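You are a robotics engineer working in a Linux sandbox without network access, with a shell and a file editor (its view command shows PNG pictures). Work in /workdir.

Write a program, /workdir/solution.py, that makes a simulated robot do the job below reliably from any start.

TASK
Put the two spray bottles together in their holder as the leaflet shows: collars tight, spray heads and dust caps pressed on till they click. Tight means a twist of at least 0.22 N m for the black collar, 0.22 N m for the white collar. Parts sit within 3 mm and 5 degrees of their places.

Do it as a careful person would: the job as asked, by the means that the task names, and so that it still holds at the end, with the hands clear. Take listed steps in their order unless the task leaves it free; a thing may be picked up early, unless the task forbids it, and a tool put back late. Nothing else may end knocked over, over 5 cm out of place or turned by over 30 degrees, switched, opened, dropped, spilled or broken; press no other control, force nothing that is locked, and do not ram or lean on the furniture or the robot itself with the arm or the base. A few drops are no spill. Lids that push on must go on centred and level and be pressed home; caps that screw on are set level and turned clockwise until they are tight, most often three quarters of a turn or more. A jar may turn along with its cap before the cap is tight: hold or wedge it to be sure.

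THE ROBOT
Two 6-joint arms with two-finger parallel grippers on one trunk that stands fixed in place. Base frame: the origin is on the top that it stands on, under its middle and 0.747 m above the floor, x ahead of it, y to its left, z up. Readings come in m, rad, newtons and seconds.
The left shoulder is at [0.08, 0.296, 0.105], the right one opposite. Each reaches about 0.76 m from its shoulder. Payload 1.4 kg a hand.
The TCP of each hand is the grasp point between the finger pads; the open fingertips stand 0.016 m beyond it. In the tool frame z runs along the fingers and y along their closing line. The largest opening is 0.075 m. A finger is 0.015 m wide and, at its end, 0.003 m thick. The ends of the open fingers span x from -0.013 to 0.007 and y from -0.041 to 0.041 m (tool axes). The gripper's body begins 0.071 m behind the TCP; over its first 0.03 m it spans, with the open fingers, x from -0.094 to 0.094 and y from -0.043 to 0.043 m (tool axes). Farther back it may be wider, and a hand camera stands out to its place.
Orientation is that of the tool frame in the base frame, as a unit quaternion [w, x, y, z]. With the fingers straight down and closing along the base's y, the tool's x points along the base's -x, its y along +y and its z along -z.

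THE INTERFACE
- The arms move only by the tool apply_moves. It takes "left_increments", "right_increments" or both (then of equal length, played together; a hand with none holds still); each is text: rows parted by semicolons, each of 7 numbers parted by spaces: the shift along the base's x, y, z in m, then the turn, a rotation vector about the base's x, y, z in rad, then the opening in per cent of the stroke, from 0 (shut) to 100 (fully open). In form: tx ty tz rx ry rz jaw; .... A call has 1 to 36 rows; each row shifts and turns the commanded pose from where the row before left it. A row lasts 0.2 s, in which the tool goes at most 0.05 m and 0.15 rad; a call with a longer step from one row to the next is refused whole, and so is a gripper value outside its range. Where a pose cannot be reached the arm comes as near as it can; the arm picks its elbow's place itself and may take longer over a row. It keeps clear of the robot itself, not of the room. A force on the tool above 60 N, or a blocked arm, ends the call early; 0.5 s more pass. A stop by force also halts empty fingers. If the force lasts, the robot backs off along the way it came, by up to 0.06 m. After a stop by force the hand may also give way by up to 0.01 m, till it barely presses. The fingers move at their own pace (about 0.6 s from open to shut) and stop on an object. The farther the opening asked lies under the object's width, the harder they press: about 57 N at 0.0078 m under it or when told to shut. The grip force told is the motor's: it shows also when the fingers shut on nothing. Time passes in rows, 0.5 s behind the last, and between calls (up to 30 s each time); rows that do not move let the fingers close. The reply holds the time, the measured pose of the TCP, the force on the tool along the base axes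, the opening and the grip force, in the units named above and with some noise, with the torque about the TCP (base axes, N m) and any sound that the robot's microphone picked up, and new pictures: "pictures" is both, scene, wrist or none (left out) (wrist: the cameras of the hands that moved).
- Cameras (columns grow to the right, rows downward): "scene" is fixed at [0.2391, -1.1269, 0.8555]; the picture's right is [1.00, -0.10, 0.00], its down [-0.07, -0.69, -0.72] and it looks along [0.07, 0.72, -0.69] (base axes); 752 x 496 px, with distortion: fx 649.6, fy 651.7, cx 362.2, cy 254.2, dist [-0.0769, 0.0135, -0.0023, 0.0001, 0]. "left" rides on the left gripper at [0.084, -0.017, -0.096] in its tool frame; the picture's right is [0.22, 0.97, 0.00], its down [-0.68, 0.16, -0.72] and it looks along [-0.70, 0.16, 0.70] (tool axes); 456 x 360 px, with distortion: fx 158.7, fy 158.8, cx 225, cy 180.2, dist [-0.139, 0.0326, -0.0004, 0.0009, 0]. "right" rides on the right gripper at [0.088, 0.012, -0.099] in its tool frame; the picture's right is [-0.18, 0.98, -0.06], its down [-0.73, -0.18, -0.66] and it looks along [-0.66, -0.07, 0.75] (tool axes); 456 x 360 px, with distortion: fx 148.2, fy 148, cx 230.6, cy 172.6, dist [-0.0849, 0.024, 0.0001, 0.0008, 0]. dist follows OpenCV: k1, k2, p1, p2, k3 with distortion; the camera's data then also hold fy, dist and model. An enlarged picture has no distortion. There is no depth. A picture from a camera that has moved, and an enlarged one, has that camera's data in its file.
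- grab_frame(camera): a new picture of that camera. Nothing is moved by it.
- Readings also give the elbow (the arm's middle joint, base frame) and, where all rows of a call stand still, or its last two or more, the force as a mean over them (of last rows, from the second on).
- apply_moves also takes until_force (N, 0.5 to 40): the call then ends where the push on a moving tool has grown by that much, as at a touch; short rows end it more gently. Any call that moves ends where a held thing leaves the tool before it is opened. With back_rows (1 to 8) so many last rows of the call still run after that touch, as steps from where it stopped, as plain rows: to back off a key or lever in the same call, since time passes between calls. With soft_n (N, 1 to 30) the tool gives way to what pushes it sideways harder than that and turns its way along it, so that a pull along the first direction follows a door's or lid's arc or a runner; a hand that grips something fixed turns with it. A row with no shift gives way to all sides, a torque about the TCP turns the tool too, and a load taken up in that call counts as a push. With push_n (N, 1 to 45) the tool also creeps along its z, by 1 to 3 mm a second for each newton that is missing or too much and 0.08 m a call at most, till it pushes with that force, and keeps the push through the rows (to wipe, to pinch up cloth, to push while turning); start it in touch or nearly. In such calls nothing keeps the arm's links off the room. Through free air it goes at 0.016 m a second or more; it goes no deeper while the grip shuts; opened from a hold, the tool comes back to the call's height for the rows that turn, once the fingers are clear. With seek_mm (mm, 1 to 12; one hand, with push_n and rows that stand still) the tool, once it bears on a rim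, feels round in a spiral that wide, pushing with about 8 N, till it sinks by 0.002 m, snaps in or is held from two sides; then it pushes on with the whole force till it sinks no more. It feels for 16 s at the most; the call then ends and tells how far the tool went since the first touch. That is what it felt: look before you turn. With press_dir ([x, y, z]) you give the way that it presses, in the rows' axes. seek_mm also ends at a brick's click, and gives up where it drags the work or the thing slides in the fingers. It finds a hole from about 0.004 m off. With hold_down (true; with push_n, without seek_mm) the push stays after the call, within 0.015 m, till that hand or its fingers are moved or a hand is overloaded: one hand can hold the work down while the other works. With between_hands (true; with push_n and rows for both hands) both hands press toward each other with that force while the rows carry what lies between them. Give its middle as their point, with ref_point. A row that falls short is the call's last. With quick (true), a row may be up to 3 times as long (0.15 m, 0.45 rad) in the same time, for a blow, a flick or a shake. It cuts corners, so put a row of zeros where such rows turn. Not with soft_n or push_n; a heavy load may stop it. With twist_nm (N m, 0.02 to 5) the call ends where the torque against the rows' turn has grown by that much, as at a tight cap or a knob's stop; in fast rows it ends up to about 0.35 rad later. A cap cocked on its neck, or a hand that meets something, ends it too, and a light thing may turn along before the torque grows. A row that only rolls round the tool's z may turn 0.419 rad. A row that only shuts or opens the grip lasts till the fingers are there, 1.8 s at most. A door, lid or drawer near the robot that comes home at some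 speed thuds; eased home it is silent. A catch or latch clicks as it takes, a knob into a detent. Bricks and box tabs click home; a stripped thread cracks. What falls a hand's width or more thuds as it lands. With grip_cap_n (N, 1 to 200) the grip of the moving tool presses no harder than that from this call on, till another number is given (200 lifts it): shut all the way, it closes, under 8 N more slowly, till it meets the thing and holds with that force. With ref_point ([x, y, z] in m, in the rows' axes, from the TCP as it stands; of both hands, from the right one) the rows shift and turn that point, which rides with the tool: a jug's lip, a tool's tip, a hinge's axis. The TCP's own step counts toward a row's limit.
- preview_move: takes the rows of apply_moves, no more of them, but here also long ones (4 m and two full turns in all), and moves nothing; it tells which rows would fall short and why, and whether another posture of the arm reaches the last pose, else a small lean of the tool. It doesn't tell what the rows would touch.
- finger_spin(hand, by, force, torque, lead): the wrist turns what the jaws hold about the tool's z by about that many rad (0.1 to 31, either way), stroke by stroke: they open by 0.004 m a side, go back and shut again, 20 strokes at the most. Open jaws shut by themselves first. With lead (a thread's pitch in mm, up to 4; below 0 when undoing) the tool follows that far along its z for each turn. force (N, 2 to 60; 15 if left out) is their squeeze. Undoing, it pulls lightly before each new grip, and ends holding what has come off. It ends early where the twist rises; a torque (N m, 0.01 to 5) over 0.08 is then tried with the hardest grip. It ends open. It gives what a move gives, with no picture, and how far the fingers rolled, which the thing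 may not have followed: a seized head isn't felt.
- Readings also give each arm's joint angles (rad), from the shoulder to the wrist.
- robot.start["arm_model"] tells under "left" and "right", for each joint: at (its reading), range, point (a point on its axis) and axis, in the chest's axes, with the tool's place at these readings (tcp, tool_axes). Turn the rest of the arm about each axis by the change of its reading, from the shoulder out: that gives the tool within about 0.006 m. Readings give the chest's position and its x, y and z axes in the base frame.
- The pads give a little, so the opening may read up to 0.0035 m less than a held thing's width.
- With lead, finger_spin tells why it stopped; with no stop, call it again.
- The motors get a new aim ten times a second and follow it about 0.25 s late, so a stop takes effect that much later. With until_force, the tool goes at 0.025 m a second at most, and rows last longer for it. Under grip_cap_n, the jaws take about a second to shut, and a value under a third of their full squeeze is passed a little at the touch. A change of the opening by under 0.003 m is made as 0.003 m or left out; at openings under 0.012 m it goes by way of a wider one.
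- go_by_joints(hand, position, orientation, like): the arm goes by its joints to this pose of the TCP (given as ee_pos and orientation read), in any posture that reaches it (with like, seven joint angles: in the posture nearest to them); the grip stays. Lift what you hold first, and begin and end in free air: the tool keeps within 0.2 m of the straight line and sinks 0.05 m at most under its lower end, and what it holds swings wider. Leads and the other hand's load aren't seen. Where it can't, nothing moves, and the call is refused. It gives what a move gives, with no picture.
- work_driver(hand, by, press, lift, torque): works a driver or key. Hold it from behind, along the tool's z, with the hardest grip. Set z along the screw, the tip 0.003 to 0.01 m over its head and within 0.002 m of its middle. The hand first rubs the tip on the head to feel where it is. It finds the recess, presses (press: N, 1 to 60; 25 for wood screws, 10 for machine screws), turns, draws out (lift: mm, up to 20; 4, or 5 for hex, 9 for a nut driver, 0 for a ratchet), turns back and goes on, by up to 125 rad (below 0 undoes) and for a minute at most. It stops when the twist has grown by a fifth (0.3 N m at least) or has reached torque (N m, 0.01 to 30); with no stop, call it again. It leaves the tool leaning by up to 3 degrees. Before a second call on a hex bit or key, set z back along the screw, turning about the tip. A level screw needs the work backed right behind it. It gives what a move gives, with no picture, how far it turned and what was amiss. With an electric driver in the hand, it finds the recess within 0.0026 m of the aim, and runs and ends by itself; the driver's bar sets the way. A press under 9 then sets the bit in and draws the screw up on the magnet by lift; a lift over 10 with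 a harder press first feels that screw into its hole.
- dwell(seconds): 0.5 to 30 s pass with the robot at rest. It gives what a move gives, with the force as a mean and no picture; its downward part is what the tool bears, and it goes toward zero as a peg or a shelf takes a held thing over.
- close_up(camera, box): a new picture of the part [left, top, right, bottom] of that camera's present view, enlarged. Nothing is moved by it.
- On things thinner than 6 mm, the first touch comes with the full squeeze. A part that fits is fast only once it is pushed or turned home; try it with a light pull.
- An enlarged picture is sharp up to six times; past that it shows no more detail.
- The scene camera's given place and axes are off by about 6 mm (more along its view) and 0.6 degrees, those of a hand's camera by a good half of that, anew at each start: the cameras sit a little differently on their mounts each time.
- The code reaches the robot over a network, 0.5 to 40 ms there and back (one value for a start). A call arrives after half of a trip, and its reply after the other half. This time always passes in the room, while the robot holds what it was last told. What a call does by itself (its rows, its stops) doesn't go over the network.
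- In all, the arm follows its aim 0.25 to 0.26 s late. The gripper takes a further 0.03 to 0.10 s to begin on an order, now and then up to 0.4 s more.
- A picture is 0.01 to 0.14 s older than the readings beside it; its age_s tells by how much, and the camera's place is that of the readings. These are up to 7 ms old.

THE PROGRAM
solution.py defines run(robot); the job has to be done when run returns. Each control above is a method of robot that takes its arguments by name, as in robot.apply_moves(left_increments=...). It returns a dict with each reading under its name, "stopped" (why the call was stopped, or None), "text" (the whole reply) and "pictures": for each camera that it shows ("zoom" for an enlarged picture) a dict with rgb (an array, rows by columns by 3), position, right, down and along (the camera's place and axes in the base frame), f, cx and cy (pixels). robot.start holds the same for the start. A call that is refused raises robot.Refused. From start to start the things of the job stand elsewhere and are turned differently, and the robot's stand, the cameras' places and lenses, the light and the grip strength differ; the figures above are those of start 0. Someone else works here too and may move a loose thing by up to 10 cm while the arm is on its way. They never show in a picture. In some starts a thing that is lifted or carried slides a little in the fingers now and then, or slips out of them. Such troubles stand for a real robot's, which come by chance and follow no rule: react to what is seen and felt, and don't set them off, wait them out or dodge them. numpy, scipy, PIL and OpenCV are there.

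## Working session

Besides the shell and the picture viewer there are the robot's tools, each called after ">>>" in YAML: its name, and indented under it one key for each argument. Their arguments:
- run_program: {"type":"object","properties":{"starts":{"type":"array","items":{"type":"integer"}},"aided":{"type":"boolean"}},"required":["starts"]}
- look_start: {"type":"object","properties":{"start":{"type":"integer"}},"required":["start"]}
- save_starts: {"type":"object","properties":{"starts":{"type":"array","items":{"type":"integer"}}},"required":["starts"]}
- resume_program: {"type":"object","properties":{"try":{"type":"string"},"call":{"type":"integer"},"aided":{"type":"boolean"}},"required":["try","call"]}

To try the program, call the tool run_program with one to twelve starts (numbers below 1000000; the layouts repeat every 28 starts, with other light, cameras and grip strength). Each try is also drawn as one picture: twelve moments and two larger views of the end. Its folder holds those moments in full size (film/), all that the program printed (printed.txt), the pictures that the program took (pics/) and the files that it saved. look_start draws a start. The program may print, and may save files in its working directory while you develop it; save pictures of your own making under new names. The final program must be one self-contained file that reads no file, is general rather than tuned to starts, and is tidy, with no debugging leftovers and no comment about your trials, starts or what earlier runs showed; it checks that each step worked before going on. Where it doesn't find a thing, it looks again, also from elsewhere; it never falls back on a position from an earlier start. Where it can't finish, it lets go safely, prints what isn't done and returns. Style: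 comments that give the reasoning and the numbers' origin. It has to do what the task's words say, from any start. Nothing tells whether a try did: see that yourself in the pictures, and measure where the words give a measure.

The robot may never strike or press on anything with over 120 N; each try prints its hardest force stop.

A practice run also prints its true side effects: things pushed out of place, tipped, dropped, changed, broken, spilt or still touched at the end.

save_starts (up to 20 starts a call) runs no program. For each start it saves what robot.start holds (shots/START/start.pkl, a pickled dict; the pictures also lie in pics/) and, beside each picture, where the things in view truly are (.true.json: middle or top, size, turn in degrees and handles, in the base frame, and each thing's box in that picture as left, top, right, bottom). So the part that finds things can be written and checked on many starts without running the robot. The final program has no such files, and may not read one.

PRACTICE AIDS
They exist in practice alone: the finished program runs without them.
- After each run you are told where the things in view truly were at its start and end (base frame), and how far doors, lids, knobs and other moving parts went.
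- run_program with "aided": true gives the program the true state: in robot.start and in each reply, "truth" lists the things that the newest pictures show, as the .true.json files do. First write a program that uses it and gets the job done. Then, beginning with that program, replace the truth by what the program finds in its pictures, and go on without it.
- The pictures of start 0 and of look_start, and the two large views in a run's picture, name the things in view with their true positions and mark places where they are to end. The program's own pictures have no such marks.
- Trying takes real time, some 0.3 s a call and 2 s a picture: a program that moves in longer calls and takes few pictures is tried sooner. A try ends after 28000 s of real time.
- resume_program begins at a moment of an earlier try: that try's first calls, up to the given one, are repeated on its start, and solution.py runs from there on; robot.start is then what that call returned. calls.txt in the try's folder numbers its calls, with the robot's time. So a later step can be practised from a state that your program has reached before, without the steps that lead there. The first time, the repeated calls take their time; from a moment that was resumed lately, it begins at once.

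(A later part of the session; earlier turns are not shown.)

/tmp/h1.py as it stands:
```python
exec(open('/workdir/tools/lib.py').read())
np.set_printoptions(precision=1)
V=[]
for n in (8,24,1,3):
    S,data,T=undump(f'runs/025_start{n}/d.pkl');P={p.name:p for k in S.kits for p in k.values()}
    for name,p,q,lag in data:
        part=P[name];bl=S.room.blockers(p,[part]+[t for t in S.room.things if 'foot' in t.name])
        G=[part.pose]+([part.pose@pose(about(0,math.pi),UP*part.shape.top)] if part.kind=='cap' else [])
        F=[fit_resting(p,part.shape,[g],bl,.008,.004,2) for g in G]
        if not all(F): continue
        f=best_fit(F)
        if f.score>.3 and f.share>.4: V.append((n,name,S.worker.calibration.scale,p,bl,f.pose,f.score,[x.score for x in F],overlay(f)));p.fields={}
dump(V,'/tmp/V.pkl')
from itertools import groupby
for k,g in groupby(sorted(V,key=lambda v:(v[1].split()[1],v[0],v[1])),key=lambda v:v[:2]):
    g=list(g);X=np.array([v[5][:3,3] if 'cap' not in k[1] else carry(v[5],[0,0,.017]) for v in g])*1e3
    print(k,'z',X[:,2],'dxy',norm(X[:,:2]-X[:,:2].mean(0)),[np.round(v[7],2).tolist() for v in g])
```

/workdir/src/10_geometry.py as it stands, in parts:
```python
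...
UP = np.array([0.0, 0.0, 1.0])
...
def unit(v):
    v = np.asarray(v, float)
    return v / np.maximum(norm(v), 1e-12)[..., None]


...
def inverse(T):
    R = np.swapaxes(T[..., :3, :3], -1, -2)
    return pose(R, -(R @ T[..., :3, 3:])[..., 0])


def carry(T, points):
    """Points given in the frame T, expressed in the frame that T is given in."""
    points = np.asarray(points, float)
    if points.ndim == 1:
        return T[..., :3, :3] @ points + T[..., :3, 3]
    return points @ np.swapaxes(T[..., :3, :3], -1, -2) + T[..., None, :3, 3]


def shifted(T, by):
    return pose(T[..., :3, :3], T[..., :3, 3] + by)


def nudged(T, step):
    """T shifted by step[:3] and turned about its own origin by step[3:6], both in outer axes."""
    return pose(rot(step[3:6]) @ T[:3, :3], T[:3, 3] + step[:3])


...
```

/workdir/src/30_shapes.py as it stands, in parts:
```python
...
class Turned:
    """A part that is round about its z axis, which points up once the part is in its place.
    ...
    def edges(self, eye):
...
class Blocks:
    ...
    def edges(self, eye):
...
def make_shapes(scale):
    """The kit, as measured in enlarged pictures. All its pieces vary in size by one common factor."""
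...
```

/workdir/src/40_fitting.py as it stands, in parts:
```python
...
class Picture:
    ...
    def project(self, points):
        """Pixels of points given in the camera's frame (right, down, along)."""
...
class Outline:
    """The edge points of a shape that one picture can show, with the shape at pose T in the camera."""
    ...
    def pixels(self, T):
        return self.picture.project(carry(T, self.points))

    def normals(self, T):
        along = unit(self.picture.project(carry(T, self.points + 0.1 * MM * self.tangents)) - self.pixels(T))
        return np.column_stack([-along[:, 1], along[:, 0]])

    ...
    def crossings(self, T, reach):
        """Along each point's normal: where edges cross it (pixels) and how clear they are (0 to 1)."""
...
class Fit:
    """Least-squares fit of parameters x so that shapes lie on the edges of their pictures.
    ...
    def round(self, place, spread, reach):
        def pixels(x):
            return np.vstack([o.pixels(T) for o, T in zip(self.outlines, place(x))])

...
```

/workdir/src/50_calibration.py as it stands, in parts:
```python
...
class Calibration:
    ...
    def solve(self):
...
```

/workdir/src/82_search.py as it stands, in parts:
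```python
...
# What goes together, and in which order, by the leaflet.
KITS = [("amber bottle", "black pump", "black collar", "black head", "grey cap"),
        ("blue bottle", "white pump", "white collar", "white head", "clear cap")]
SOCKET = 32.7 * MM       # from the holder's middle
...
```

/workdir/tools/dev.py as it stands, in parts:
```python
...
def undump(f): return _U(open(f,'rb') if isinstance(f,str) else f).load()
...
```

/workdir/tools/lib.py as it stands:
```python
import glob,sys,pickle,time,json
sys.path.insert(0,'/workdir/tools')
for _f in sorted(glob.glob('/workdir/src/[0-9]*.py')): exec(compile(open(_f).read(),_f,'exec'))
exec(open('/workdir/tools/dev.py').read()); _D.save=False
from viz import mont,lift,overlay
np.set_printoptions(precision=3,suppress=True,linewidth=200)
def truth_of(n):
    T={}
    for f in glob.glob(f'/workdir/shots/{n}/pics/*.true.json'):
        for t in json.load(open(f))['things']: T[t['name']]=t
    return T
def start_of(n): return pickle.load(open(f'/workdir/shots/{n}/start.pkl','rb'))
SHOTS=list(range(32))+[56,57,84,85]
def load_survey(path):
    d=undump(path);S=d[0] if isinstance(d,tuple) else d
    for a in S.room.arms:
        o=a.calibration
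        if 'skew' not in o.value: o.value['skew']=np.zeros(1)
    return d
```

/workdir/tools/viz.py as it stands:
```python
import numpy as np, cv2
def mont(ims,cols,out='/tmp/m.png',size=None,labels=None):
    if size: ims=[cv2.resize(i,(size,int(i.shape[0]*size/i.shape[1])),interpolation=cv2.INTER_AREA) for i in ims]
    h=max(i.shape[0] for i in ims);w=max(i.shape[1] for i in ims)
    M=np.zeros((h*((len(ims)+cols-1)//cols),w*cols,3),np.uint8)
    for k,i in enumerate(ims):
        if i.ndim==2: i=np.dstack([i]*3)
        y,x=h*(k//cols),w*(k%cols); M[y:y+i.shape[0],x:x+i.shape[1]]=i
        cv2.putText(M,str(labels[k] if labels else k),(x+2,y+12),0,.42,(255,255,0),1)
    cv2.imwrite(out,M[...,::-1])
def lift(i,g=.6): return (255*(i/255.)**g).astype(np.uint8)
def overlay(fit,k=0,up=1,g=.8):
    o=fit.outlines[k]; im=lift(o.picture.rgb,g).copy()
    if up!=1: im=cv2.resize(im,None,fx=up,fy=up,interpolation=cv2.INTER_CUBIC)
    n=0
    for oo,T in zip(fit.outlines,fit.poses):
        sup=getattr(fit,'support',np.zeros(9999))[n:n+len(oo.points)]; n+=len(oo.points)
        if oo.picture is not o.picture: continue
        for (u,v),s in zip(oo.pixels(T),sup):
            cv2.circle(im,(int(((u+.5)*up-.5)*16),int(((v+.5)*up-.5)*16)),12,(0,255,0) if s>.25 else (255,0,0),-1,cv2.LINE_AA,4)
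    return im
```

```bash
cd /workdir && cat exp/phys.py exp/e5.py exp/e9.py exp/e10.py; mkdir -p data; cp /tmp/V.pkl data/V.pkl; cp /tmp/h1.py exp/h1.py
```

```text
FLOOR={'bottle':.042,'pump':.003,'collar':.002,'head':.002,'cap':.012}
def grasp(kind,psi,phi):
    psi,phi=np.broadcast_arrays(psi,phi)
    R=about(2,psi)@about(1,-phi)@FINGERS_DOWN
    if kind=='cap':
        pad=np.array([0,0,.009]); return pose(R,UP*.021-R@pad)
    pad=np.stack([.0005+.004*np.sin(phi),0*phi,.014+0*phi],-1)
    p=-(R@pad[...,None])[...,0]
    low=np.minimum((R@[.007,0,.016])[...,2],(R@[-.006,0,.016])[...,2])
    p[...,2]=FLOOR[kind]-low
    return pose(R,p)
LIFT={'bottle':.04,'pump':.092,'collar':.045,'head':.025,'cap':.045}
OPEN={'bottle':.065,'pump':.03,'collar':.045,'head':.032,'cap':.042}
def plan(job,part,seat,target):
    k=part.kind;pl=job.planner
    psi,phi=np.meshgrid(np.arange(0,360,10)*DEG,np.arange(-90,91,5)*DEG)
    def rate(W,ign,psi,lift):
        T=W@grasp(k,psi,phi);cost=np.zeros(psi.shape)
        for h in(0,lift):
            q=job.calibration.joints(shifted(T,UP*h));sl=pl.slack(q);ok=(sl>.04)&np.isfinite(cost)
            g=np.full(psi.shape,-1.);bg=pl.ball_gaps(q[ok],OPEN[k],ignore=ign);n=len(FINGER_BALLS)
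            bg[:,[0,1,2,3,n,n+1,n+2,n+3]]+=.015;g[ok]=bg.min(-1)
            cost+=np.where(ok&(g>.005),np.maximum(0,.2-sl)*3+np.maximum(0,.02-g)*30+.1*np.abs(q[...,5])+.3*(q[...,4]-math.pi/2)**2,np.inf)
        return cost
    pp=psi
    if k=='cap':
        y=part.pose[:3,:3].T@np.cross(UP,part.pose[:3,2]);pp=math.atan2(y[1],y[0])+math.pi/2+math.pi*(psi>=math.pi)
    a=rate(part.pose,[part],pp,LIFT[k]);b=rate(seat,[part]+target,psi,LIFT[k])
    tot=a.min(1)+b.min(1)+np.abs(phi[:,0]);i=tot.argmin()
    trace('plan',part.name,phi[np.isfinite(tot),0]/DEG,'->',phi[i,0]/DEG,tot[i])
    return pp[i,a[i].argmin()],psi[i,b[i].argmin()],phi[i,0]
def settle(job,T,tol=.0005,n=4):
    h=job.hand
    for i in range(n):
        d=between(h.tool,T)
        if norm(d[:3])<tol: break
        h.play([d*[.8,.8,.8,.5,.5,.5],np.zeros(6)])
    trace('settle',i,between(h.tool,T)*1e3)
def region(t,W=None,grow=.008):
    c=t.shape.corners; return carry(t.pose if W is None else W,np.vstack([c+grow*unit(c-t.shape.middle)]))
def refit(job,t,reach=.012,zs=.002):
    pts=region(t,grow=reach)
    if t.kind=='pump': pts=pts[pts[:,2]>t.pose[2,3]-.01]
    pic=job.hand.look(pts);C=inverse(pic.eye);bl=job.blockers(pic,t);best=None
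    for T in likely_places(pic,t.shape,C@t.pose,bl,reach):
        W=pic.eye@T
        sp=[.02,.02,zs,.003,.003,.2 if t.kind=='cap' else 1e-4]
        m=carry(W,t.shape.middle);ray=m-pic.eye[:3,3];x0=between(t.pose,W);x0[:3]-=ray*x0[2]/ray[2]*(abs(unit(ray)[2])>.3)
        f=Fit([(pic,t.shape,bl)],lambda x:[C@nudged(t.pose,x)],sp,x0,reaches=(10,7,4,2.5))
        if best is None or f.score>best.score: best=f
    t.pose=nudged(t.pose,best.x);_D.pics.append((t.name,'see',pic,best.poses[0],bl));trace('see '+t.name,best,best.x*1e3,t.pose[:3,3]*1e3)
def inhand(job,t,sp=(.002,.002,.002,.03,.1,.03)):
    h=job.hand;pic=h.look(region(t,h.tool@t.grip));C=inverse(job.calibration.mount)
    P=pose(np.eye(3),[0,0,.01]);Q=inverse(P)@t.grip
    bl=job.blockers(pic,t)
    f=max([Fit([(pic,t.shape,bl)],lambda x:[C@nudged(P,x)@Q],sp,[0,0,0,0,a,0],reaches=(14,10,7,4,2.5)) for a in (-.08,0,.08)],key=lambda f:f.score)
    _D.pics.append((t.name,'hand',pic,f.poses[0],bl))
    t.grip=nudged(P,f.x)@Q;W=h.tool@t.grip
    trace('inhand '+t.name,f,f.x*1e3,'axis',W[:3,2]/DEG,'mid',carry(inverse(job.calibration.stand)@W,t.shape.middle)*1e3,tru(t.name),'w',h.opening*1e3)
def pick(job,t,seat,target,force):
    h=job.hand;k=t.kind;p1,p2,phi=plan(job,t,seat,target);G=grasp(k,p1,phi)
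    h.asked_opening=OPEN[k]
    def back(d):
        T=t.pose@G; return shifted(T,unit(UP-T[:3,2])*d)
    job.planner.travel(job.calibration.joints(back(.06 if k=='bottle' else .035)))
    refit(job,t,.015,.004)
    h.line(back(.014));refit(job,t,.006)
    h.line(t.pose@G,.04);settle(job,t.pose@G,.0008)
    t.grip=inverse(h.tool)@t.pose
    r=h.grip(0,grip_cap_n=force);trace('gripped',h.opening*1e3,r[h.side+'_gripper_force'],h.force)
    t.pose=None;inhand(job,t)
    h.line(shifted(h.tool,UP*LIFT[k]),.06);inhand(job,t)
    t.seat=seat@upright([0,0,0],p2-p1)
def hover(job,t,d):
    h=job.hand;b=t.shape.balls();b[:,:3]=carry(t.grip,b[:,:3])
    T=shifted(t.seat,UP*d)@inverse(t.grip)
    job.planner.travel(job.calibration.joints(T),b,.15);inhand(job,t)
    over(job,t,d)
def over(job,t,d,tol=.0004):
    T=shifted(t.seat,UP*d)@inverse(t.grip);job.hand.line(T,.04);settle(job,T,tol,6)
def where(job,t,label=''):
    h=job.hand;W=h.tool@t.grip;trace('at '+label,(W[:3,3]-t.seat[:3,3])*1e3,'axis',W[:2,2]/DEG,'F',h.force,'w',h.opening*1e3,'aim',between(h.read,h.aim)*1e3)
def down(job,t,d,n,**o):
    for i in range(n):
        r=job.hand.glide(np.r_[0,0,-d,0,0,0],.02,**o);where(job,t)
        if r['stopped'] or job.hand.force[2]>3: break
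def shot(job,label,c=None,s=.03):
    c=job.hand.tool[:3,3] if c is None else c
    p=close_up(job.robot,'scene',job.scene,carry(inverse(job.calibration.scene),c+box_corners(*[(-s,s)]*3)))
    _D.pics.append((label,'scene',p,inverse(job.calibration.scene)@job.hand.tool,[]));_D.n+=1;cv2.imwrite('f%03ds_%s.jpg'%(_D.n,label),(255*(p.rgb/255.)**.7).astype(np.uint8)[:,62:-62,::-1][::1,::1])
def release(job,t,up=.04):
    h=job.hand;t.pose=h.tool@t.grip;h.glide(between(h.aim,h.read));h.grip(h.opening+.012);h.line(shifted(h.tool,UP*up))
def setup(robot):
    T=_D.truth
    side='left' if T['amber glass bottle']['centre'][1]>0 else 'right'
    job=Job(robot,side);zt=T['amber glass bottle']['foot_top_z'][0]
    job.scene=Picture(robot.start['pictures']['scene'])
    H={0.29:(.367,-.357,-37),0.302:(.26,-.302,-48)}[T['amber glass bottle']['centre'][0]]
    job.holder=job.add('holder','holder',upright([H[0],H[1],0],H[2]*DEG));job.calibration.first_holder=job.holder.pose
    job.P={}
    for n,t in T.items():
        k=n.split()[-1];c=np.array(t['centre'])-UP*zt;S=job.shapes.get(k)
        W=upright([c[0],c[1],t['foot_top_z'][1]-zt-.023 if k=='pump' else 0],t['yaw']*DEG if k in('rack','leaflet') else 0)
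        if k=='cap': W=pose(about(2,t['yaw']*DEG)@about(1,math.pi/2),c)@upright(-S.middle)
        job.P[n]=job.add(n,k,W)
        if k=='leaflet': job.P[n].shape=Blocks(1,[(t['size'][0]*1e3,t['size'][1]*1e3,0,t['size'][2]*1e3,0)],[],10)
    job.calibrate()
    trace('cal',{k:(v*1e3).round(1).tolist() for k,v in job.calibration.value.items()},norm(job.calibration.misfits()))
    return job
_D.pics=[]
def status(job,label=''):
    h=job.hand;r=_D.last;trace(label,'tcp',h.tool[:3,3]*1e3,'z',h.tool[:2,2]/DEG,'q6 %.2f'%h.q[5],'F',h.force,'T',r.get(h.side+'_torque'),'w',h.opening*1e3,'aim',between(h.read,h.aim)*1e3)
def vertical(job,p,q6=0.):
    psi=np.arange(0,360,2)*DEG;T=pose(about(2,psi)@FINGERS_DOWN,p);q=job.calibration.joints(T)
    return T[np.nanargmin(np.abs(q[:,5]-q6))]
def truths(job,*names):
    job.hand.look(job.hand.tool[:3,3]+box_corners((-.05,.05),(-.05,.05),(-.12,.02)));trace('   ',*[tru(n) for n in names])
KP=np.array([80,80,80,10,10,10.])
def loaded(job,T,F,M=(0,0,0),at=None):
    L=job.hand.links;q=job.calibration.joints(T)
    J=between(L.tool(q)[None],L.tool(q+1e-5*np.eye(6)))/1e-5
    M=np.array(M,float)+(0 if at is None else np.cross(at-T[:3,3],F))
    return q+J@np.r_[F,M]/KP
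def fol(job,qs,z=2,**o):
    h=job.hand;return h.play(h.steps_through(np.array(qs))+[np.zeros(6)]*z,**o)
def yaws(job,a,b):
    job.hand.look(job.hand.tool[:3,3]+box_corners((-.05,.05),(-.05,.05),(-.12,.02)));A,B=_D.truth[a],_D.truth[b]
    return 'rel %d bottle %d tilt %d z %s'%((A['yaw']-B['yaw'])%360,B['yaw'],B['tilt'],A['foot_top_z'])
def brief(job,label=''):
    h=job.hand;r=_D.last;return '%s tcp %s z %s q6 %.2f F %s T %.2f'%(label,(h.tool[:3,3]*1e3).round(1),(h.tool[:2,2]/DEG).round(1),h.q[5],h.force.round(1),r[h.side+'_torque'][2])
def run(robot):
    robot=Spy(robot);job=restore(robot);h=job.hand;s=job.calibration.scale;P=job.P
    n,b='white collar','blue glass bottle';t=P[n]
    T=vertical(job,t.pose[:3,3]+UP*.017,-1.2)
    turn=lambda a:pose(about(2,-a)@T[:3,:3],T[:3,3])
    for N in (10,20,30,40):
        fol(job,[job.calibration.joints(turn(a)) for a in np.linspace(h.q[5]+1.2,0,18)]);settle(job,T)
        h.grip(0,grip_cap_n=200)
        fol(job,[loaded(job,T,-UP*f) for f in np.linspace(0,N,6)]);trace(brief(job,'N%d'%N),yaws(job,n,b))
        for k in range(6):
            r=fol(job,[loaded(job,turn(.4*k+a),-UP*N) for a in (.1,.2,.3,.4)]);trace(brief(job),yaws(job,n,b))
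            if abs(r['right_torque'][2])>.35: break
        fol(job,[loaded(job,turn(.4*k+.4),-UP*f) for f in np.linspace(N,0,4)]);h.grip(.045)
    checkpoint(job,'spun')
def run(robot):
    robot=Spy(robot);job=restore(robot);h=job.hand;s=job.calibration.scale;P=job.P
    c,b,p=P['white collar'],P['blue glass bottle'],P['white spray pump'];c.pose[2,3]-=.007;refit(job,c,.004,.002);p.pose[:2,3]=c.pose[:2,3]
    try:
      for n,z,d in(('white spray head',.1215,.002),('clear dust cap',.107,.002)):
        t=P[n];seat=upright([*c.pose[:2,3],z])
        pick(job,t,seat,[b,p,c],20);shot(job,'held',None,.03);hover(job,t,.035);refit(job,c,.004,.002);t.seat[:2,3]=c.pose[:2,3];over(job,t,d);shot(job,'over',h.tool[:3,3]-UP*.01,.025);where(job,t,'over');checkpoint(job,t.kind+'over')
        down(job,t,.002,8);inhand(job,t);shot(job,'on',h.tool[:3,3]-UP*.01,.025);release(job,t,.03);refit(job,t,.004,.004);trace(tru(n))
        h.grip(0,grip_cap_n=10)
        top=carry(t.pose,UP*t.shape.top);T=vertical(job,top+UP*.015,1.2);trace('slack',job.planner.slack(job.calibration.joints(T)))
        R=rot(np.cross(UP,unit(top-h.links.foot))*-.15)@vertical(job,top+UP*.015,0)[:3,:3];T=pose(R,top-R[:,2]*.015)
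        job.planner.travel(job.calibration.joints(shifted(T,UP*.012)));settle(job,shifted(T,UP*.003));checkpoint(job,t.kind+'on')
        for f in (0,3,6,10,15,20,25,30,35,40):
            fol(job,[loaded(job,T,-UP*f,at=top)]);truths(job,n) if f in(3,40) else 0;trace(brief(job,'f%d'%f))
        shot(job,'pressed',h.tool[:3,3]-UP*.01,.025)
        fol(job,[loaded(job,T,-UP*f,at=top) for f in (30,20,10,0)]);h.line(shifted(T,UP*.012));h.grip(.05);refit(job,t,.006,.004);truths(job,n,p.name,c.name);checkpoint(job,t.kind+'done')
    finally: dump(_D.pics,'pics.pkl')
    print(' '*2000)
def run(robot):
    robot=Spy(robot);job=restore(robot);h=job.hand;s=job.calibration.scale;P=job.P
    c,b,p=P['white collar'],P['blue glass bottle'],P['white spray pump'];t=P['white spray head'];n=t.name
    h.aim=h.read;h.grip(0,grip_cap_n=200)
    def T(dx,dy,dz): return shifted(t.seat,np.array([dx,dy,dz])*MM)@inverse(t.grip)
    for r in (0,1,2,3):
        for a in np.arange(8 if r else 1)*math.pi/4:
            fol(job,[loaded(job,T(r*math.cos(a),r*math.sin(a),0),-UP*3)],1);where(job,t,'r%d'%r);z=(h.tool@t.grip)[2,3]-t.seat[2,3]
            if z<-.0015: break
        if z<-.0015: break
    truths(job,n,p.name);inhand(job,t)
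    W=h.tool;fol(job,[loaded(job,shifted(W,UP*z),0*UP) for z in (.002,.004,.006,.008)]);truths(job,n,p.name)
    h.line(T(-1.5,1.5,2));settle(job,T(-1.5,1.5,2));where(job,t)
    r=h.play([np.zeros(6)]*3,push_n=10,seek_mm=4,press_dir=[0,0,-1]);where(job,t,'seek');truths(job,n,p.name);print(r['clock'])
    h.play([np.zeros(6)]*3);where(job,t,'rest');checkpoint(job,'seeked')
    W=h.tool;top=(W@t.grip)[:3,3]
    for f in (5,10,15,20,25,30,35,40):
        r=fol(job,[loaded(job,W,-UP*f,at=top)]);where(job,t,'f%d'%f)
        if 'heard' in r['text']: print({k:v for k,v in r.items() if not k.startswith(('left','right','text','chest'))});break
    truths(job,n,p.name);inhand(job,t)
    fol(job,[loaded(job,W,-UP*g,at=top) for g in np.linspace(f,0,4)]);release(job,t,.02);refit(job,t,.004,.004);truths(job,n,p.name);checkpoint(job,'headdone')
    print(' '*2000)
```

```bash
cd /workdir && cat > /tmp/a.py <<'E'
exec(open('/workdir/tools/lib.py').read())
V=undump('data/V.pkl')
ims=[];L=[]
for v in V:
    if 'collar' in v[1] and v[0] in (8,3):
        ims.append(lift(v[3].rgb,.55)[40:-40,70:-70]);L.append('%d %s %.2f'%(v[0],v[1],v[6]))
mont(ims[:12],4,'/tmp/m.png',None,L)
print({v[0]:v[2] for v in V})
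for n in (8,24,1,3):
    T=truth_of(n); print(n,[(k,t['size']) for k,t in T.items() if 'rack' in k or 'amber' in k or 'black' in k and 'collar' in k])
E
python /tmp/a.py
```

```text
{8: np.float64(1.0031377188190804), 24: np.float64(1.0225311912215969), 1: np.float64(1.0212827865826273), 3: np.float64(0.989766667249674)}
8 [('amber glass bottle', [0.044, 0.044, 0.091]), ('black collar', [0.028, 0.028, 0.02]), ('pump rack', [0.106, 0.054, 0.089])]
24 [('amber glass bottle', [0.045, 0.045, 0.092]), ('black collar', [0.029, 0.029, 0.021]), ('pump rack', [0.108, 0.055, 0.09])]
1 [('amber glass bottle', [0.045, 0.045, 0.092]), ('black collar', [0.029, 0.029, 0.021]), ('pump rack', [0.108, 0.055, 0.09])]
3 [('amber glass bottle', [0.043, 0.043, 0.089]), ('black collar', [0.028, 0.028, 0.02]), ('pump rack', [0.105, 0.053, 0.088])]
```

View /tmp/m.png

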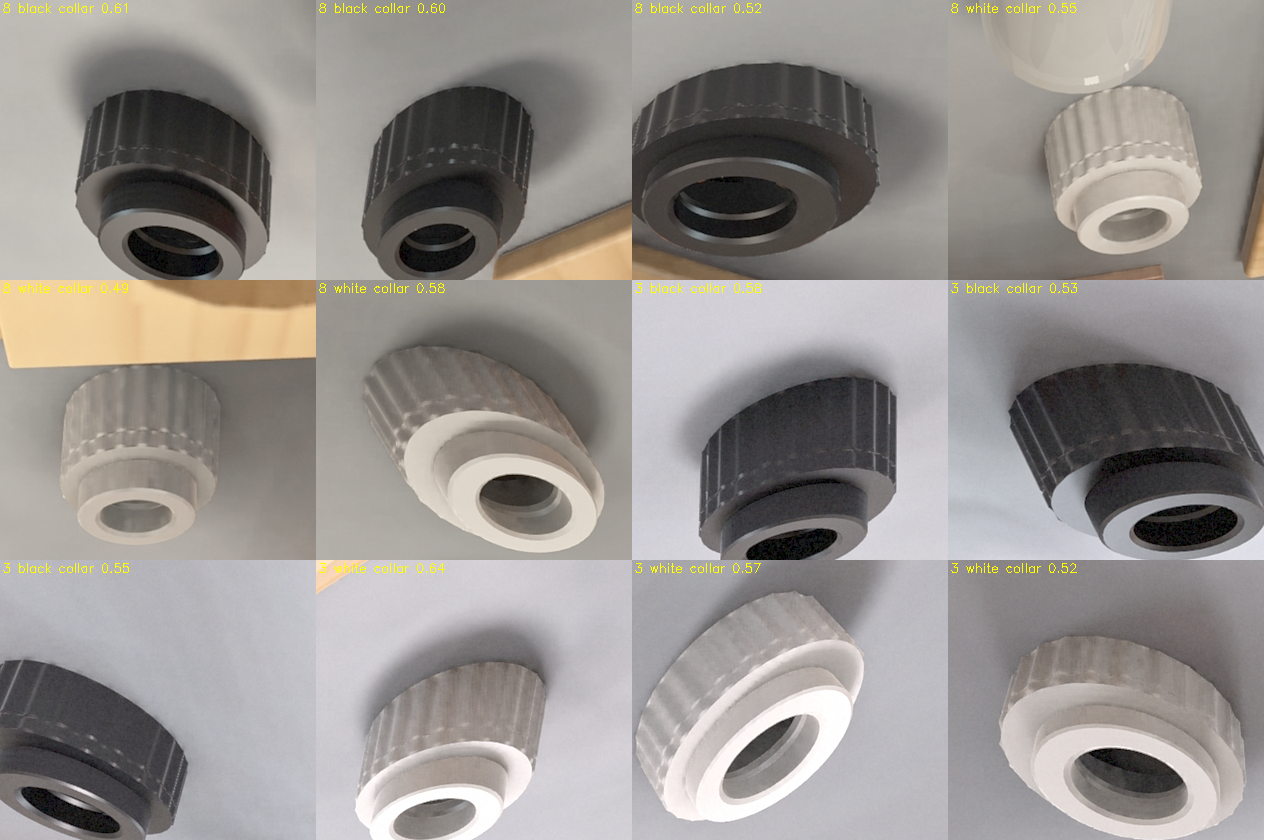

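```bash
cd /workdir && cat > exp/shapeopt2.py <<'E'
exec(open('/workdir/tools/lib.py').read())
from scipy.spatial import cKDTree
np.set_printoptions(precision=2)
def refine(mk,P,free,items,sp,iters=7,reaches=(12,9,6,5,4,3,2.5,2.5),prior=1.0):
    """items: [pic,W0,bl,scale]; pose = nudged(W0,x), prior sp"""
    P=np.array(P,float);sp=np.array(sp);X=[np.zeros(6) for _ in items]
    for it in range(iters):
        reach=reaches[min(it,len(reaches)-1)];cache={}
        def shapes(s):
            if s not in cache:
                cache[s]=[mk(P,s)]+[mk(P+.002*np.eye(len(P))[j],s) for j in free]
            return cache[s]
        A=np.eye(len(free))/prior**2;b=np.zeros(len(free));F=[]
        for i,(pic,W,bl,s) in enumerate(items):
            S,*Ss=shapes(s);C=inverse(pic.eye);pl_=lambda x:[C@nudged(W,x)]
            f=Fit([(pic,S,bl)],pl_,sp,X[i],reaches=(reach,reach));X[i]=f.x;T=f.poses[0];F.append(f)
            o=Outline(pic,S,T,bl)
            if len(o.points)<12 or not free: continue
            n=o.normals(T);px=o.pixels(T);pl,cl=o.crossings(T,reach)
            tr=cl*np.exp(-.5*(pl/(.4*reach))**2);k=tr.argmax(1);r=np.arange(len(k));w=tr[r,k]/4;d=pl[r,k]
            eye=np.linalg.solve(T[:3,:3],-T[:3,3]);Js=[]
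            for S2 in Ss:
                p2,_=S2.edges(eye);dist,idx=cKDTree(p2).query(o.points);w=w*(dist<2e-5)
                Js.append(((pic.project(carry(T,p2[idx]))-px)*n).sum(1)/.002)
            Js=np.array(Js).T
            Jp=np.column_stack([((o.pixels(pl_(f.x+e)[0])-px)*n).sum(1) for e in np.diag(sp)*1e-3])*1e3
            Hpp=Jp.T@(Jp*w[:,None])+np.eye(6);Hsp=Js.T@(Jp*w[:,None])
            A+=Js.T@(Js*w[:,None])-Hsp@np.linalg.solve(Hpp,Hsp.T);b+=Js.T@(w*d)-Hsp@np.linalg.solve(Hpp,Jp.T@(w*d)-f.x/sp)
        if free: P[free]+=np.linalg.solve(A,b)
        if it in(0,iters-1): print('%.3f'%np.mean([f.score for f in F]),P.round(2))
    if free: print('sd',np.sqrt(np.diag(np.linalg.inv(A))).round(2))
    print('z',(np.array(X)[:,2]*1e3).round(1),'\nsc',np.array([f.score for f in F]))
    return P,F
V=undump('data/V.pkl')
def items_of(kind):
    out=[]
    for n,name,s,p,bl,W,sc,*_ in V:
        if kind in name and not (n==1 and name=='grey cap') and not(n==8 and name=='white head'):
            S=make_shapes(s)[kind] if 0 else None
            m=carry(W,UP*{'cap':.017,'bottle':.045}.get(kind,.01));z=W[2,3]-(.0125*s if kind=='cap' else .0889*s if kind=='pump' else 0)
            ray=unit(m-p.eye[:3,3]);out.append([p,shifted(W,-ray*z/ray[2]),bl,s])
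    return out
E
cat > /tmp/a.py <<'E'
exec(open('/workdir/exp/shapeopt2.py').read())
def mk(P,s):
    r0,r1,z1,r2,z2,rb,r3=P
    return Turned(s,[(0,0,0),(10.8,0,1),(r0,0,1),(r3,.4,0),(r3,z1-.4,0),(r1,z1,1),(r2,z1,0),(r2,z2,1),(rb,z2,1),(0,z2,0)],[(14.1,0,14.6),(10.6,14.6,20.2)],1)
I=items_of('collar')
P,F=refine(mk,[13.8,13.8,14.6,10.55,20,6.56,14],[0,1,2,3,4,5,6],I,[.01,.01,.0002,1e-4,1e-4,1e-4])
_,F2=refine(mk,P,[],I,[.01,.01,.004,1e-4,1e-4,1e-4])
mont([overlay(f,g=.6)[20:-20,70:-70] for f in F[::3]],4,'/tmp/m.png')
E
python /tmp/a.py
```

```text
0.777 [13.65 13.62 14.35 10.32 19.7   6.41 13.79]
0.621 [13.74 13.61 14.23 10.38 19.54  6.41 13.82]
sd [0.03 0.01 0.04 0.01 0.03 0.02 0.01]
z [ 0.3  0.1  0.   0.2  0.2  0.  -0.2 -0.3 -0.2 -0.1 -0.1 -0.2  0.2  0.  -0.3 -0.1 -0.  -0.2  0.2  0.2  0.1] 
sc [0.67 0.64 0.6  0.58 0.53 0.64 0.63 0.59 0.63 0.57 0.67 0.64 0.61 0.65 0.62 0.62 0.62 0.63 0.66 0.64 0.57]
0.795 [13.74 13.61 14.23 10.38 19.54  6.41 13.82]
0.632 [13.74 13.61 14.23 10.38 19.54  6.41 13.82]
z [ 0.6  0.4  0.1  0.7  0.5  0.1 -0.4 -0.5 -0.4 -0.2 -0.4 -0.5  0.4  0.1 -0.7 -0.2 -0.  -0.4  0.5  0.4  0.3] 
sc [0.69 0.64 0.6  0.61 0.55 0.65 0.64 0.6  0.64 0.58 0.68 0.66 0.63 0.65 0.65 0.62 0.62 0.64 0.68 0.66 0.57]
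```

View /tmp/m.png

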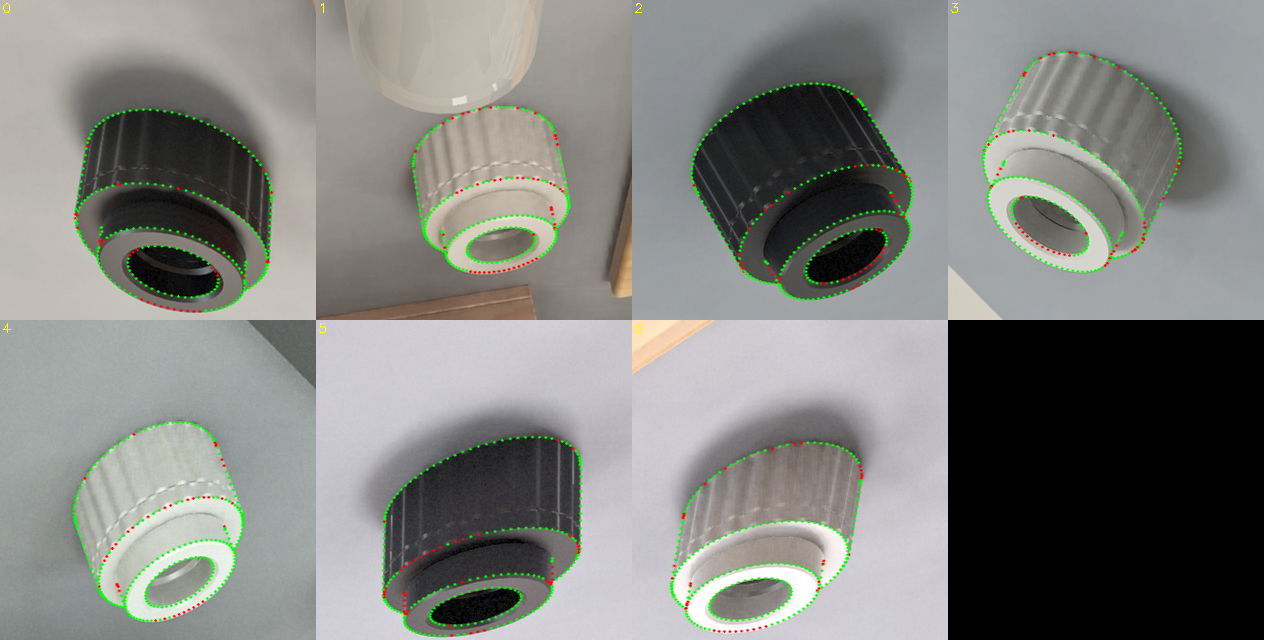

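```bash
cd /workdir && cat > /tmp/a.py <<'E'
exec(open('/workdir/exp/shapeopt2.py').read())
I=items_of('bottle')
mont([lift(i[0].rgb,.7) for i in I[::4]],3,'/tmp/m.png')
E
python /tmp/a.py
```

```text
(no output)
```

View /tmp/m.png

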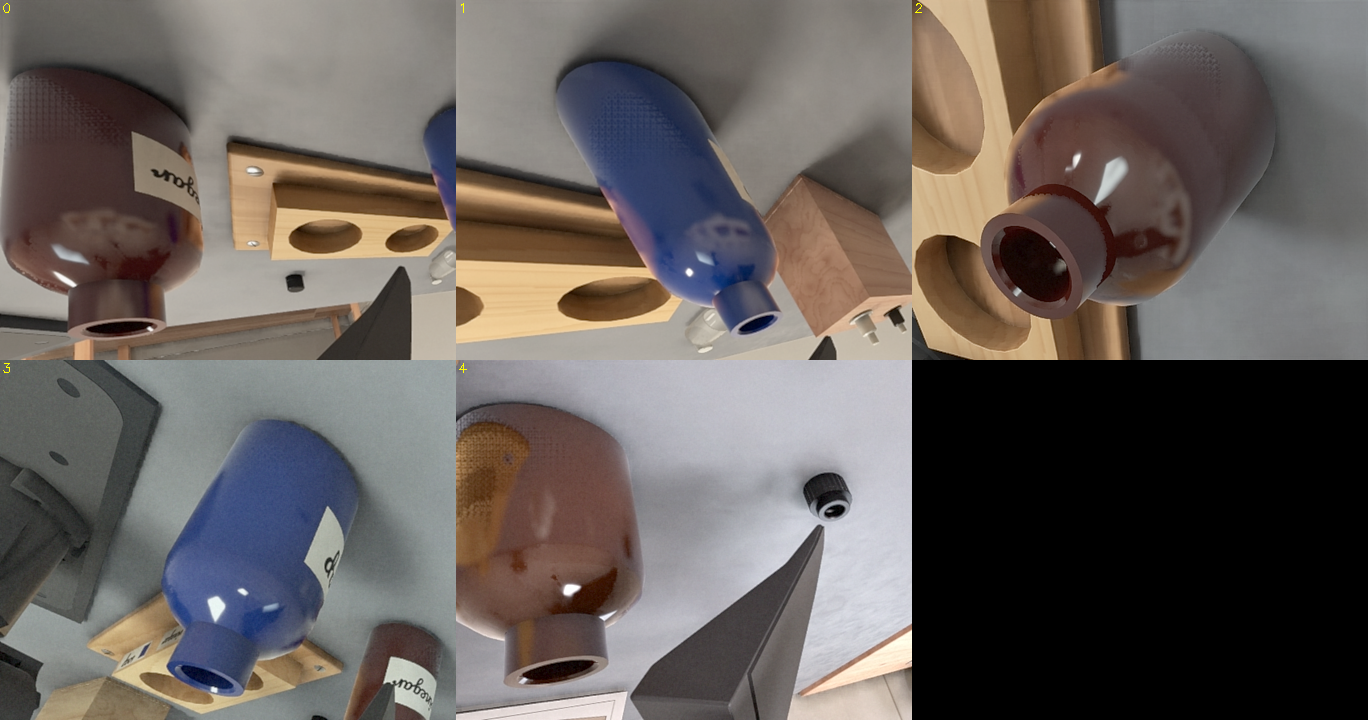

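```bash
cd /workdir && cat > /tmp/a.py <<'E'
exec(open('/workdir/exp/shapeopt2.py').read())
def mk(P,s):
    r0,R,a,b,c,d,e,f,rn,zt,rb,zn=P
    return Turned(s,[(0,0,0),(r0,0,1),(R,1.8,0),(R,58,0),(a,61,0),(b,64,0),(c,66.6,0),(d,69,0),(e,71.1,0),(f,73,0),(rn,zn,0),(rn,zt,1),(rb,zt,1),(0,zt,0)],[(22,0,68),(17.5,68,75),(10.3,75,90.8)],1.5)
I=items_of('bottle')
P,F=refine(mk,[21.3,22,21.7,21,20.1,18.8,17,14.5,10.2,90.8,7.7,76],list(range(11)),I,[.01,.01,.0003,2e-3,2e-3,1e-4],iters=8)
_,F2=refine(mk,P,[],I,[.01,.01,.004,1e-4,1e-4,1e-4])
mont([overlay(f,g=.7) for f in F[1::3]],3,'/tmp/m.png')
E
python /tmp/a.py
```

```text
0.709 [21.12 21.73 21.37 20.76 20.1  18.31 16.62 14.58  9.93 90.21  7.74 76.  ]
0.526 [21.46 21.75 21.37 20.74 20.24 18.35 16.64 14.54 10.02 90.03  7.85 76.  ]
sd [0.11 0.03 0.07 0.09 0.05 0.14 0.13 0.17 0.03 0.07 0.04]
z [ 0.2  0.  -0.  -0.1  0.3  0.2  0.2  0.2  0.2 -0.4 -0.2  0.3  0.2 -0.   0.2  0.4 -0.2 -0.3 -0.9 -0.4] 
sc [0.51 0.62 0.52 0.5  0.44 0.54 0.59 0.58 0.51 0.49 0.43 0.48 0.45 0.42 0.61 0.52 0.61 0.53 0.6  0.58]
0.722 [21.46 21.75 21.37 20.74 20.24 18.35 16.64 14.54 10.02 90.03  7.85 76.  ]
0.526 [21.46 21.75 21.37 20.74 20.24 18.35 16.64 14.54 10.02 90.03  7.85 76.  ]
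z [ 0.7  0.  -0.1 -0.3  0.5  0.3  0.3  0.4  0.3 -0.5 -0.5  0.5  0.4  0.   0.3  0.6 -0.4 -0.7 -1.  -0.7] 
sc [0.5  0.61 0.51 0.48 0.44 0.54 0.58 0.57 0.46 0.49 0.44 0.48 0.45 0.41 0.61 0.52 0.61 0.62 0.61 0.6 ]
```

View /tmp/m.png

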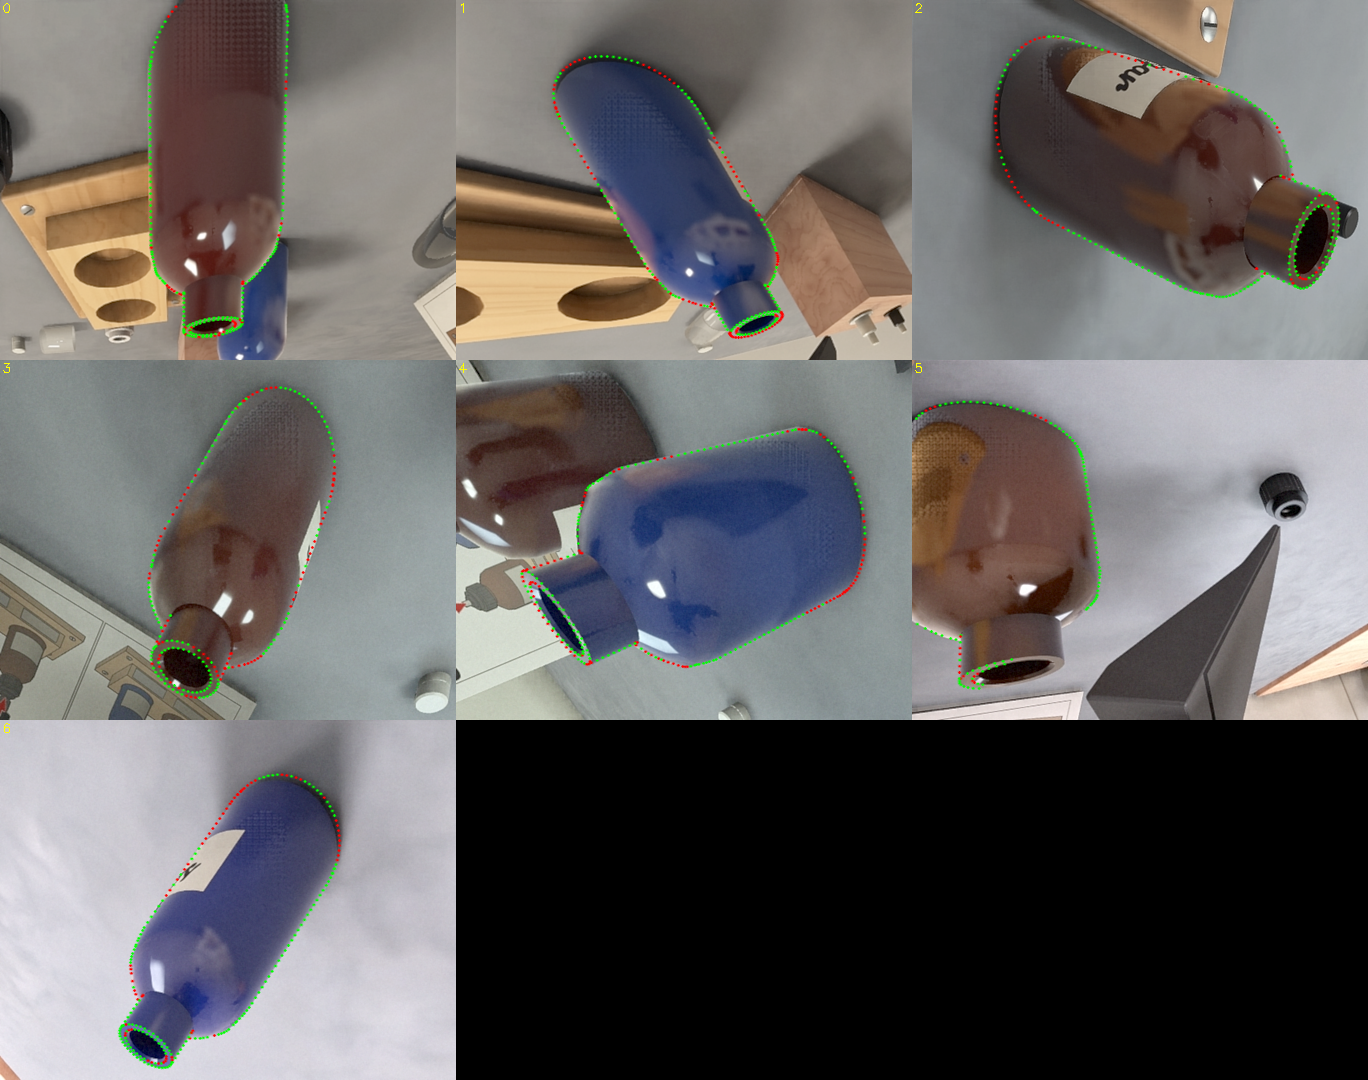

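```bash
cd /workdir && cat > /tmp/a.py <<'E'
exec(open('/workdir/exp/shapeopt2.py').read())
def mk(P,s):
    r0,R,a,b,c,d,e,f,rn,zt,rb,zn,z1=P
    return Turned(s,[(0,0,0),(r0,0,0),(R,z1,0),(R,58,0),(a,61,0),(b,64,0),(c,66.6,0),(d,69,0),(e,71.1,0),(f,73,0),(rn,zn,1),(rn,zt,1),(rb,zt,1),(0,zt,0)],[(22,0,68),(17.5,68,75),(10.3,75,90.8)],1.5)
I=items_of('bottle')
P,F=refine(mk,[19.5,21.75,21.5,20.9,20.0,18.5,16.7,14.5,10.0,90.2,7.8,76,2.5],list(range(1,13)),I,[.01,.01,.0003,2e-3,2e-3,1e-4],iters=8,reaches=(9,6,5,4,3,2.5))
_,F2=refine(mk,P,[],I,[.01,.01,.004,1e-4,1e-4,1e-4])
A=[overlay(f,g=.7) for f in F[4:12:3]]
def mk(P,s):
    ri,R,z1,r1,zt=P
    return Turned(s,[(0,0,0),(ri,0,1),(R,0,1),(R,z1,0),(r1,zt,1),(0,zt,0)],[(12.6,0,33.9)],1)
I=items_of('cap')
P,F=refine(mk,[11.2,12.55,32.65,11.4,33.9],list(range(5)),I,[.01,.01,.0002,1e-4,1e-4,.1],iters=8)
_,F2=refine(mk,P,[],I,[.01,.01,.004,1e-4,1e-4,.1])
A+=[overlay(f,g=.7) for f in F[1:12:4]]
def mk(P,s):
    rf,zf,rt,z1,r1,z2,rs,zs=P
    return Turned(s,[(0,-82,0),(2,-82,1),(2,-21,0),(5.8,-21,1),(5.8,0,0),(rf,0,0),(rf,zf,1),(rt,zf,0),(rt,z1,1),(r1,z2,0),(rs,z2,1),(rs,zs,1),(0,zs,0)],[(2, -82, -23), (5.3, -23, 0), (9.9, 0, 1.2), (6, 1.2, 14.7), (3, 14.7, 23)],.8)
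I=items_of('pump')
P,F=refine(mk,[9.85,1.1,6,13.7,5.2,14.7,2.93,22.8],list(range(8)),I,[.01,.01,.0003,.02,.02,1e-4],iters=8)
_,F2=refine(mk,P,[],I,[.01,.01,.004,.02,.02,1e-4])
A+=[overlay(f,g=.7) for f in F[1:12:4]]
mont(A,3,'/tmp/m.png')
E
python /tmp/a.py
```

```text
0.664 [19.5  21.69 21.36 20.76 20.17 18.34 16.7  14.72  9.93 90.19  7.81 76.71  2.13]
0.538 [19.5  21.86 21.39 20.8  20.22 18.19 16.4  14.23 10.07 89.84  7.88 76.29  1.5 ]
sd [0.06 0.08 0.09 0.06 0.19 0.16 0.24 0.03 0.12 0.05 0.16 0.34]
z [ 0.2 -0.   0.4  0.   0.3  0.2 -0.   0.1  0.  -0.1 -0.   0.1  0.2  0.1  0.2  0.3  0.2 -0.5 -0.8 -0.7] 
sc [0.55 0.56 0.58 0.5  0.47 0.55 0.6  0.61 0.53 0.48 0.47 0.48 0.43 0.44 0.58 0.57 0.53 0.58 0.64 0.6 ]
0.702 [19.5  21.86 21.39 20.8  20.22 18.19 16.4  14.23 10.07 89.84  7.88 76.29  1.5 ]
0.535 [19.5  21.86 21.39 20.8  20.22 18.19 16.4  14.23 10.07 89.84  7.88 76.29  1.5 ]
z [ 0.2 -0.   0.5  0.1  0.4  0.3 -0.1  0.1 -0.2 -0.1  0.   0.2  0.9  0.1  0.3  0.4 -0.1 -0.8 -1.  -1.1] 
sc [0.55 0.56 0.58 0.5  0.48 0.54 0.59 0.59 0.49 0.48 0.45 0.47 0.44 0.43 0.58 0.57 0.53 0.6  0.65 0.63]
0.730 [11.38 12.42 32.16 11.35 33.51]
0.658 [11.28 12.45 32.06 11.28 33.59]
sd [0.03 0.01 0.07 0.02 0.04]
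z [ 0.2  0.1  0.1 -0.   0.2  0.1 -0.3 -0.  -0.3 -0.   0.3 -0.1 -0.3 -0.  -0.1  0.   0.1  0. ] 
sc [0.6  0.76 0.74 0.6  0.82 0.67 0.67 0.55 0.73 0.61 0.72 0.7  0.57 0.66 0.83 0.56 0.56 0.51]
0.740 [11.28 12.45 32.06 11.28 33.59]
0.667 [11.28 12.45 32.06 11.28 33.59]
z [ 0.3  0.3  0.1 -0.1  0.3  0.2 -0.4 -0.6 -0.5 -0.1  0.6 -0.2 -1.3 -0.1 -0.3  0.1  0.3  0.1] 
sc [0.61 0.76 0.75 0.6  0.83 0.68 0.68 0.55 0.75 0.61 0.75 0.7  0.63 0.66 0.84 0.56 0.56 0.51]
0.729 [ 9.84  0.98  5.91 13.71  4.97 14.7   2.9  22.86]
0.671 [ 9.73  1.88  5.89 14.35  4.93 15.34  2.9  23.35]
sd [0.02 0.03 0.01 0.04 0.09 0.05 0.02 0.05]
z [-0.3 -0.2  0.5  0.1 -0.   0.1 -0.4 -0.5 -0.3 -0.1 -0.1 -0.2 -0.   0.1  0.1  0.2  0.2  0.1 -0.1 -0.1  0.1  0.1  0.1  0.1] 
sc [0.72 0.73 0.53 0.71 0.67 0.7  0.71 0.71 0.71 0.68 0.66 0.67 0.74 0.72 0.62 0.53 0.61 0.61 0.7  0.78 0.68 0.57 0.69 0.66]
0.747 [ 9.73  1.88  5.89 14.35  4.93 15.34  2.9  23.35]
0.686 [ 9.73  1.88  5.89 14.35  4.93 15.34  2.9  23.35]
z [-0.7 -0.4  2.1  0.3 -0.1  0.1 -0.8 -1.  -0.6 -0.3 -0.3 -0.6 -0.1  0.2  0.6  0.6  0.8  0.4 -0.3 -0.1  0.3  0.4  0.2  0.2] 
sc [0.74 0.74 0.69 0.71 0.68 0.7  0.73 0.75 0.73 0.69 0.67 0.68 0.74 0.72 0.64 0.54 0.63 0.62 0.7  0.78 0.68 0.57 0.69 0.66]
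```

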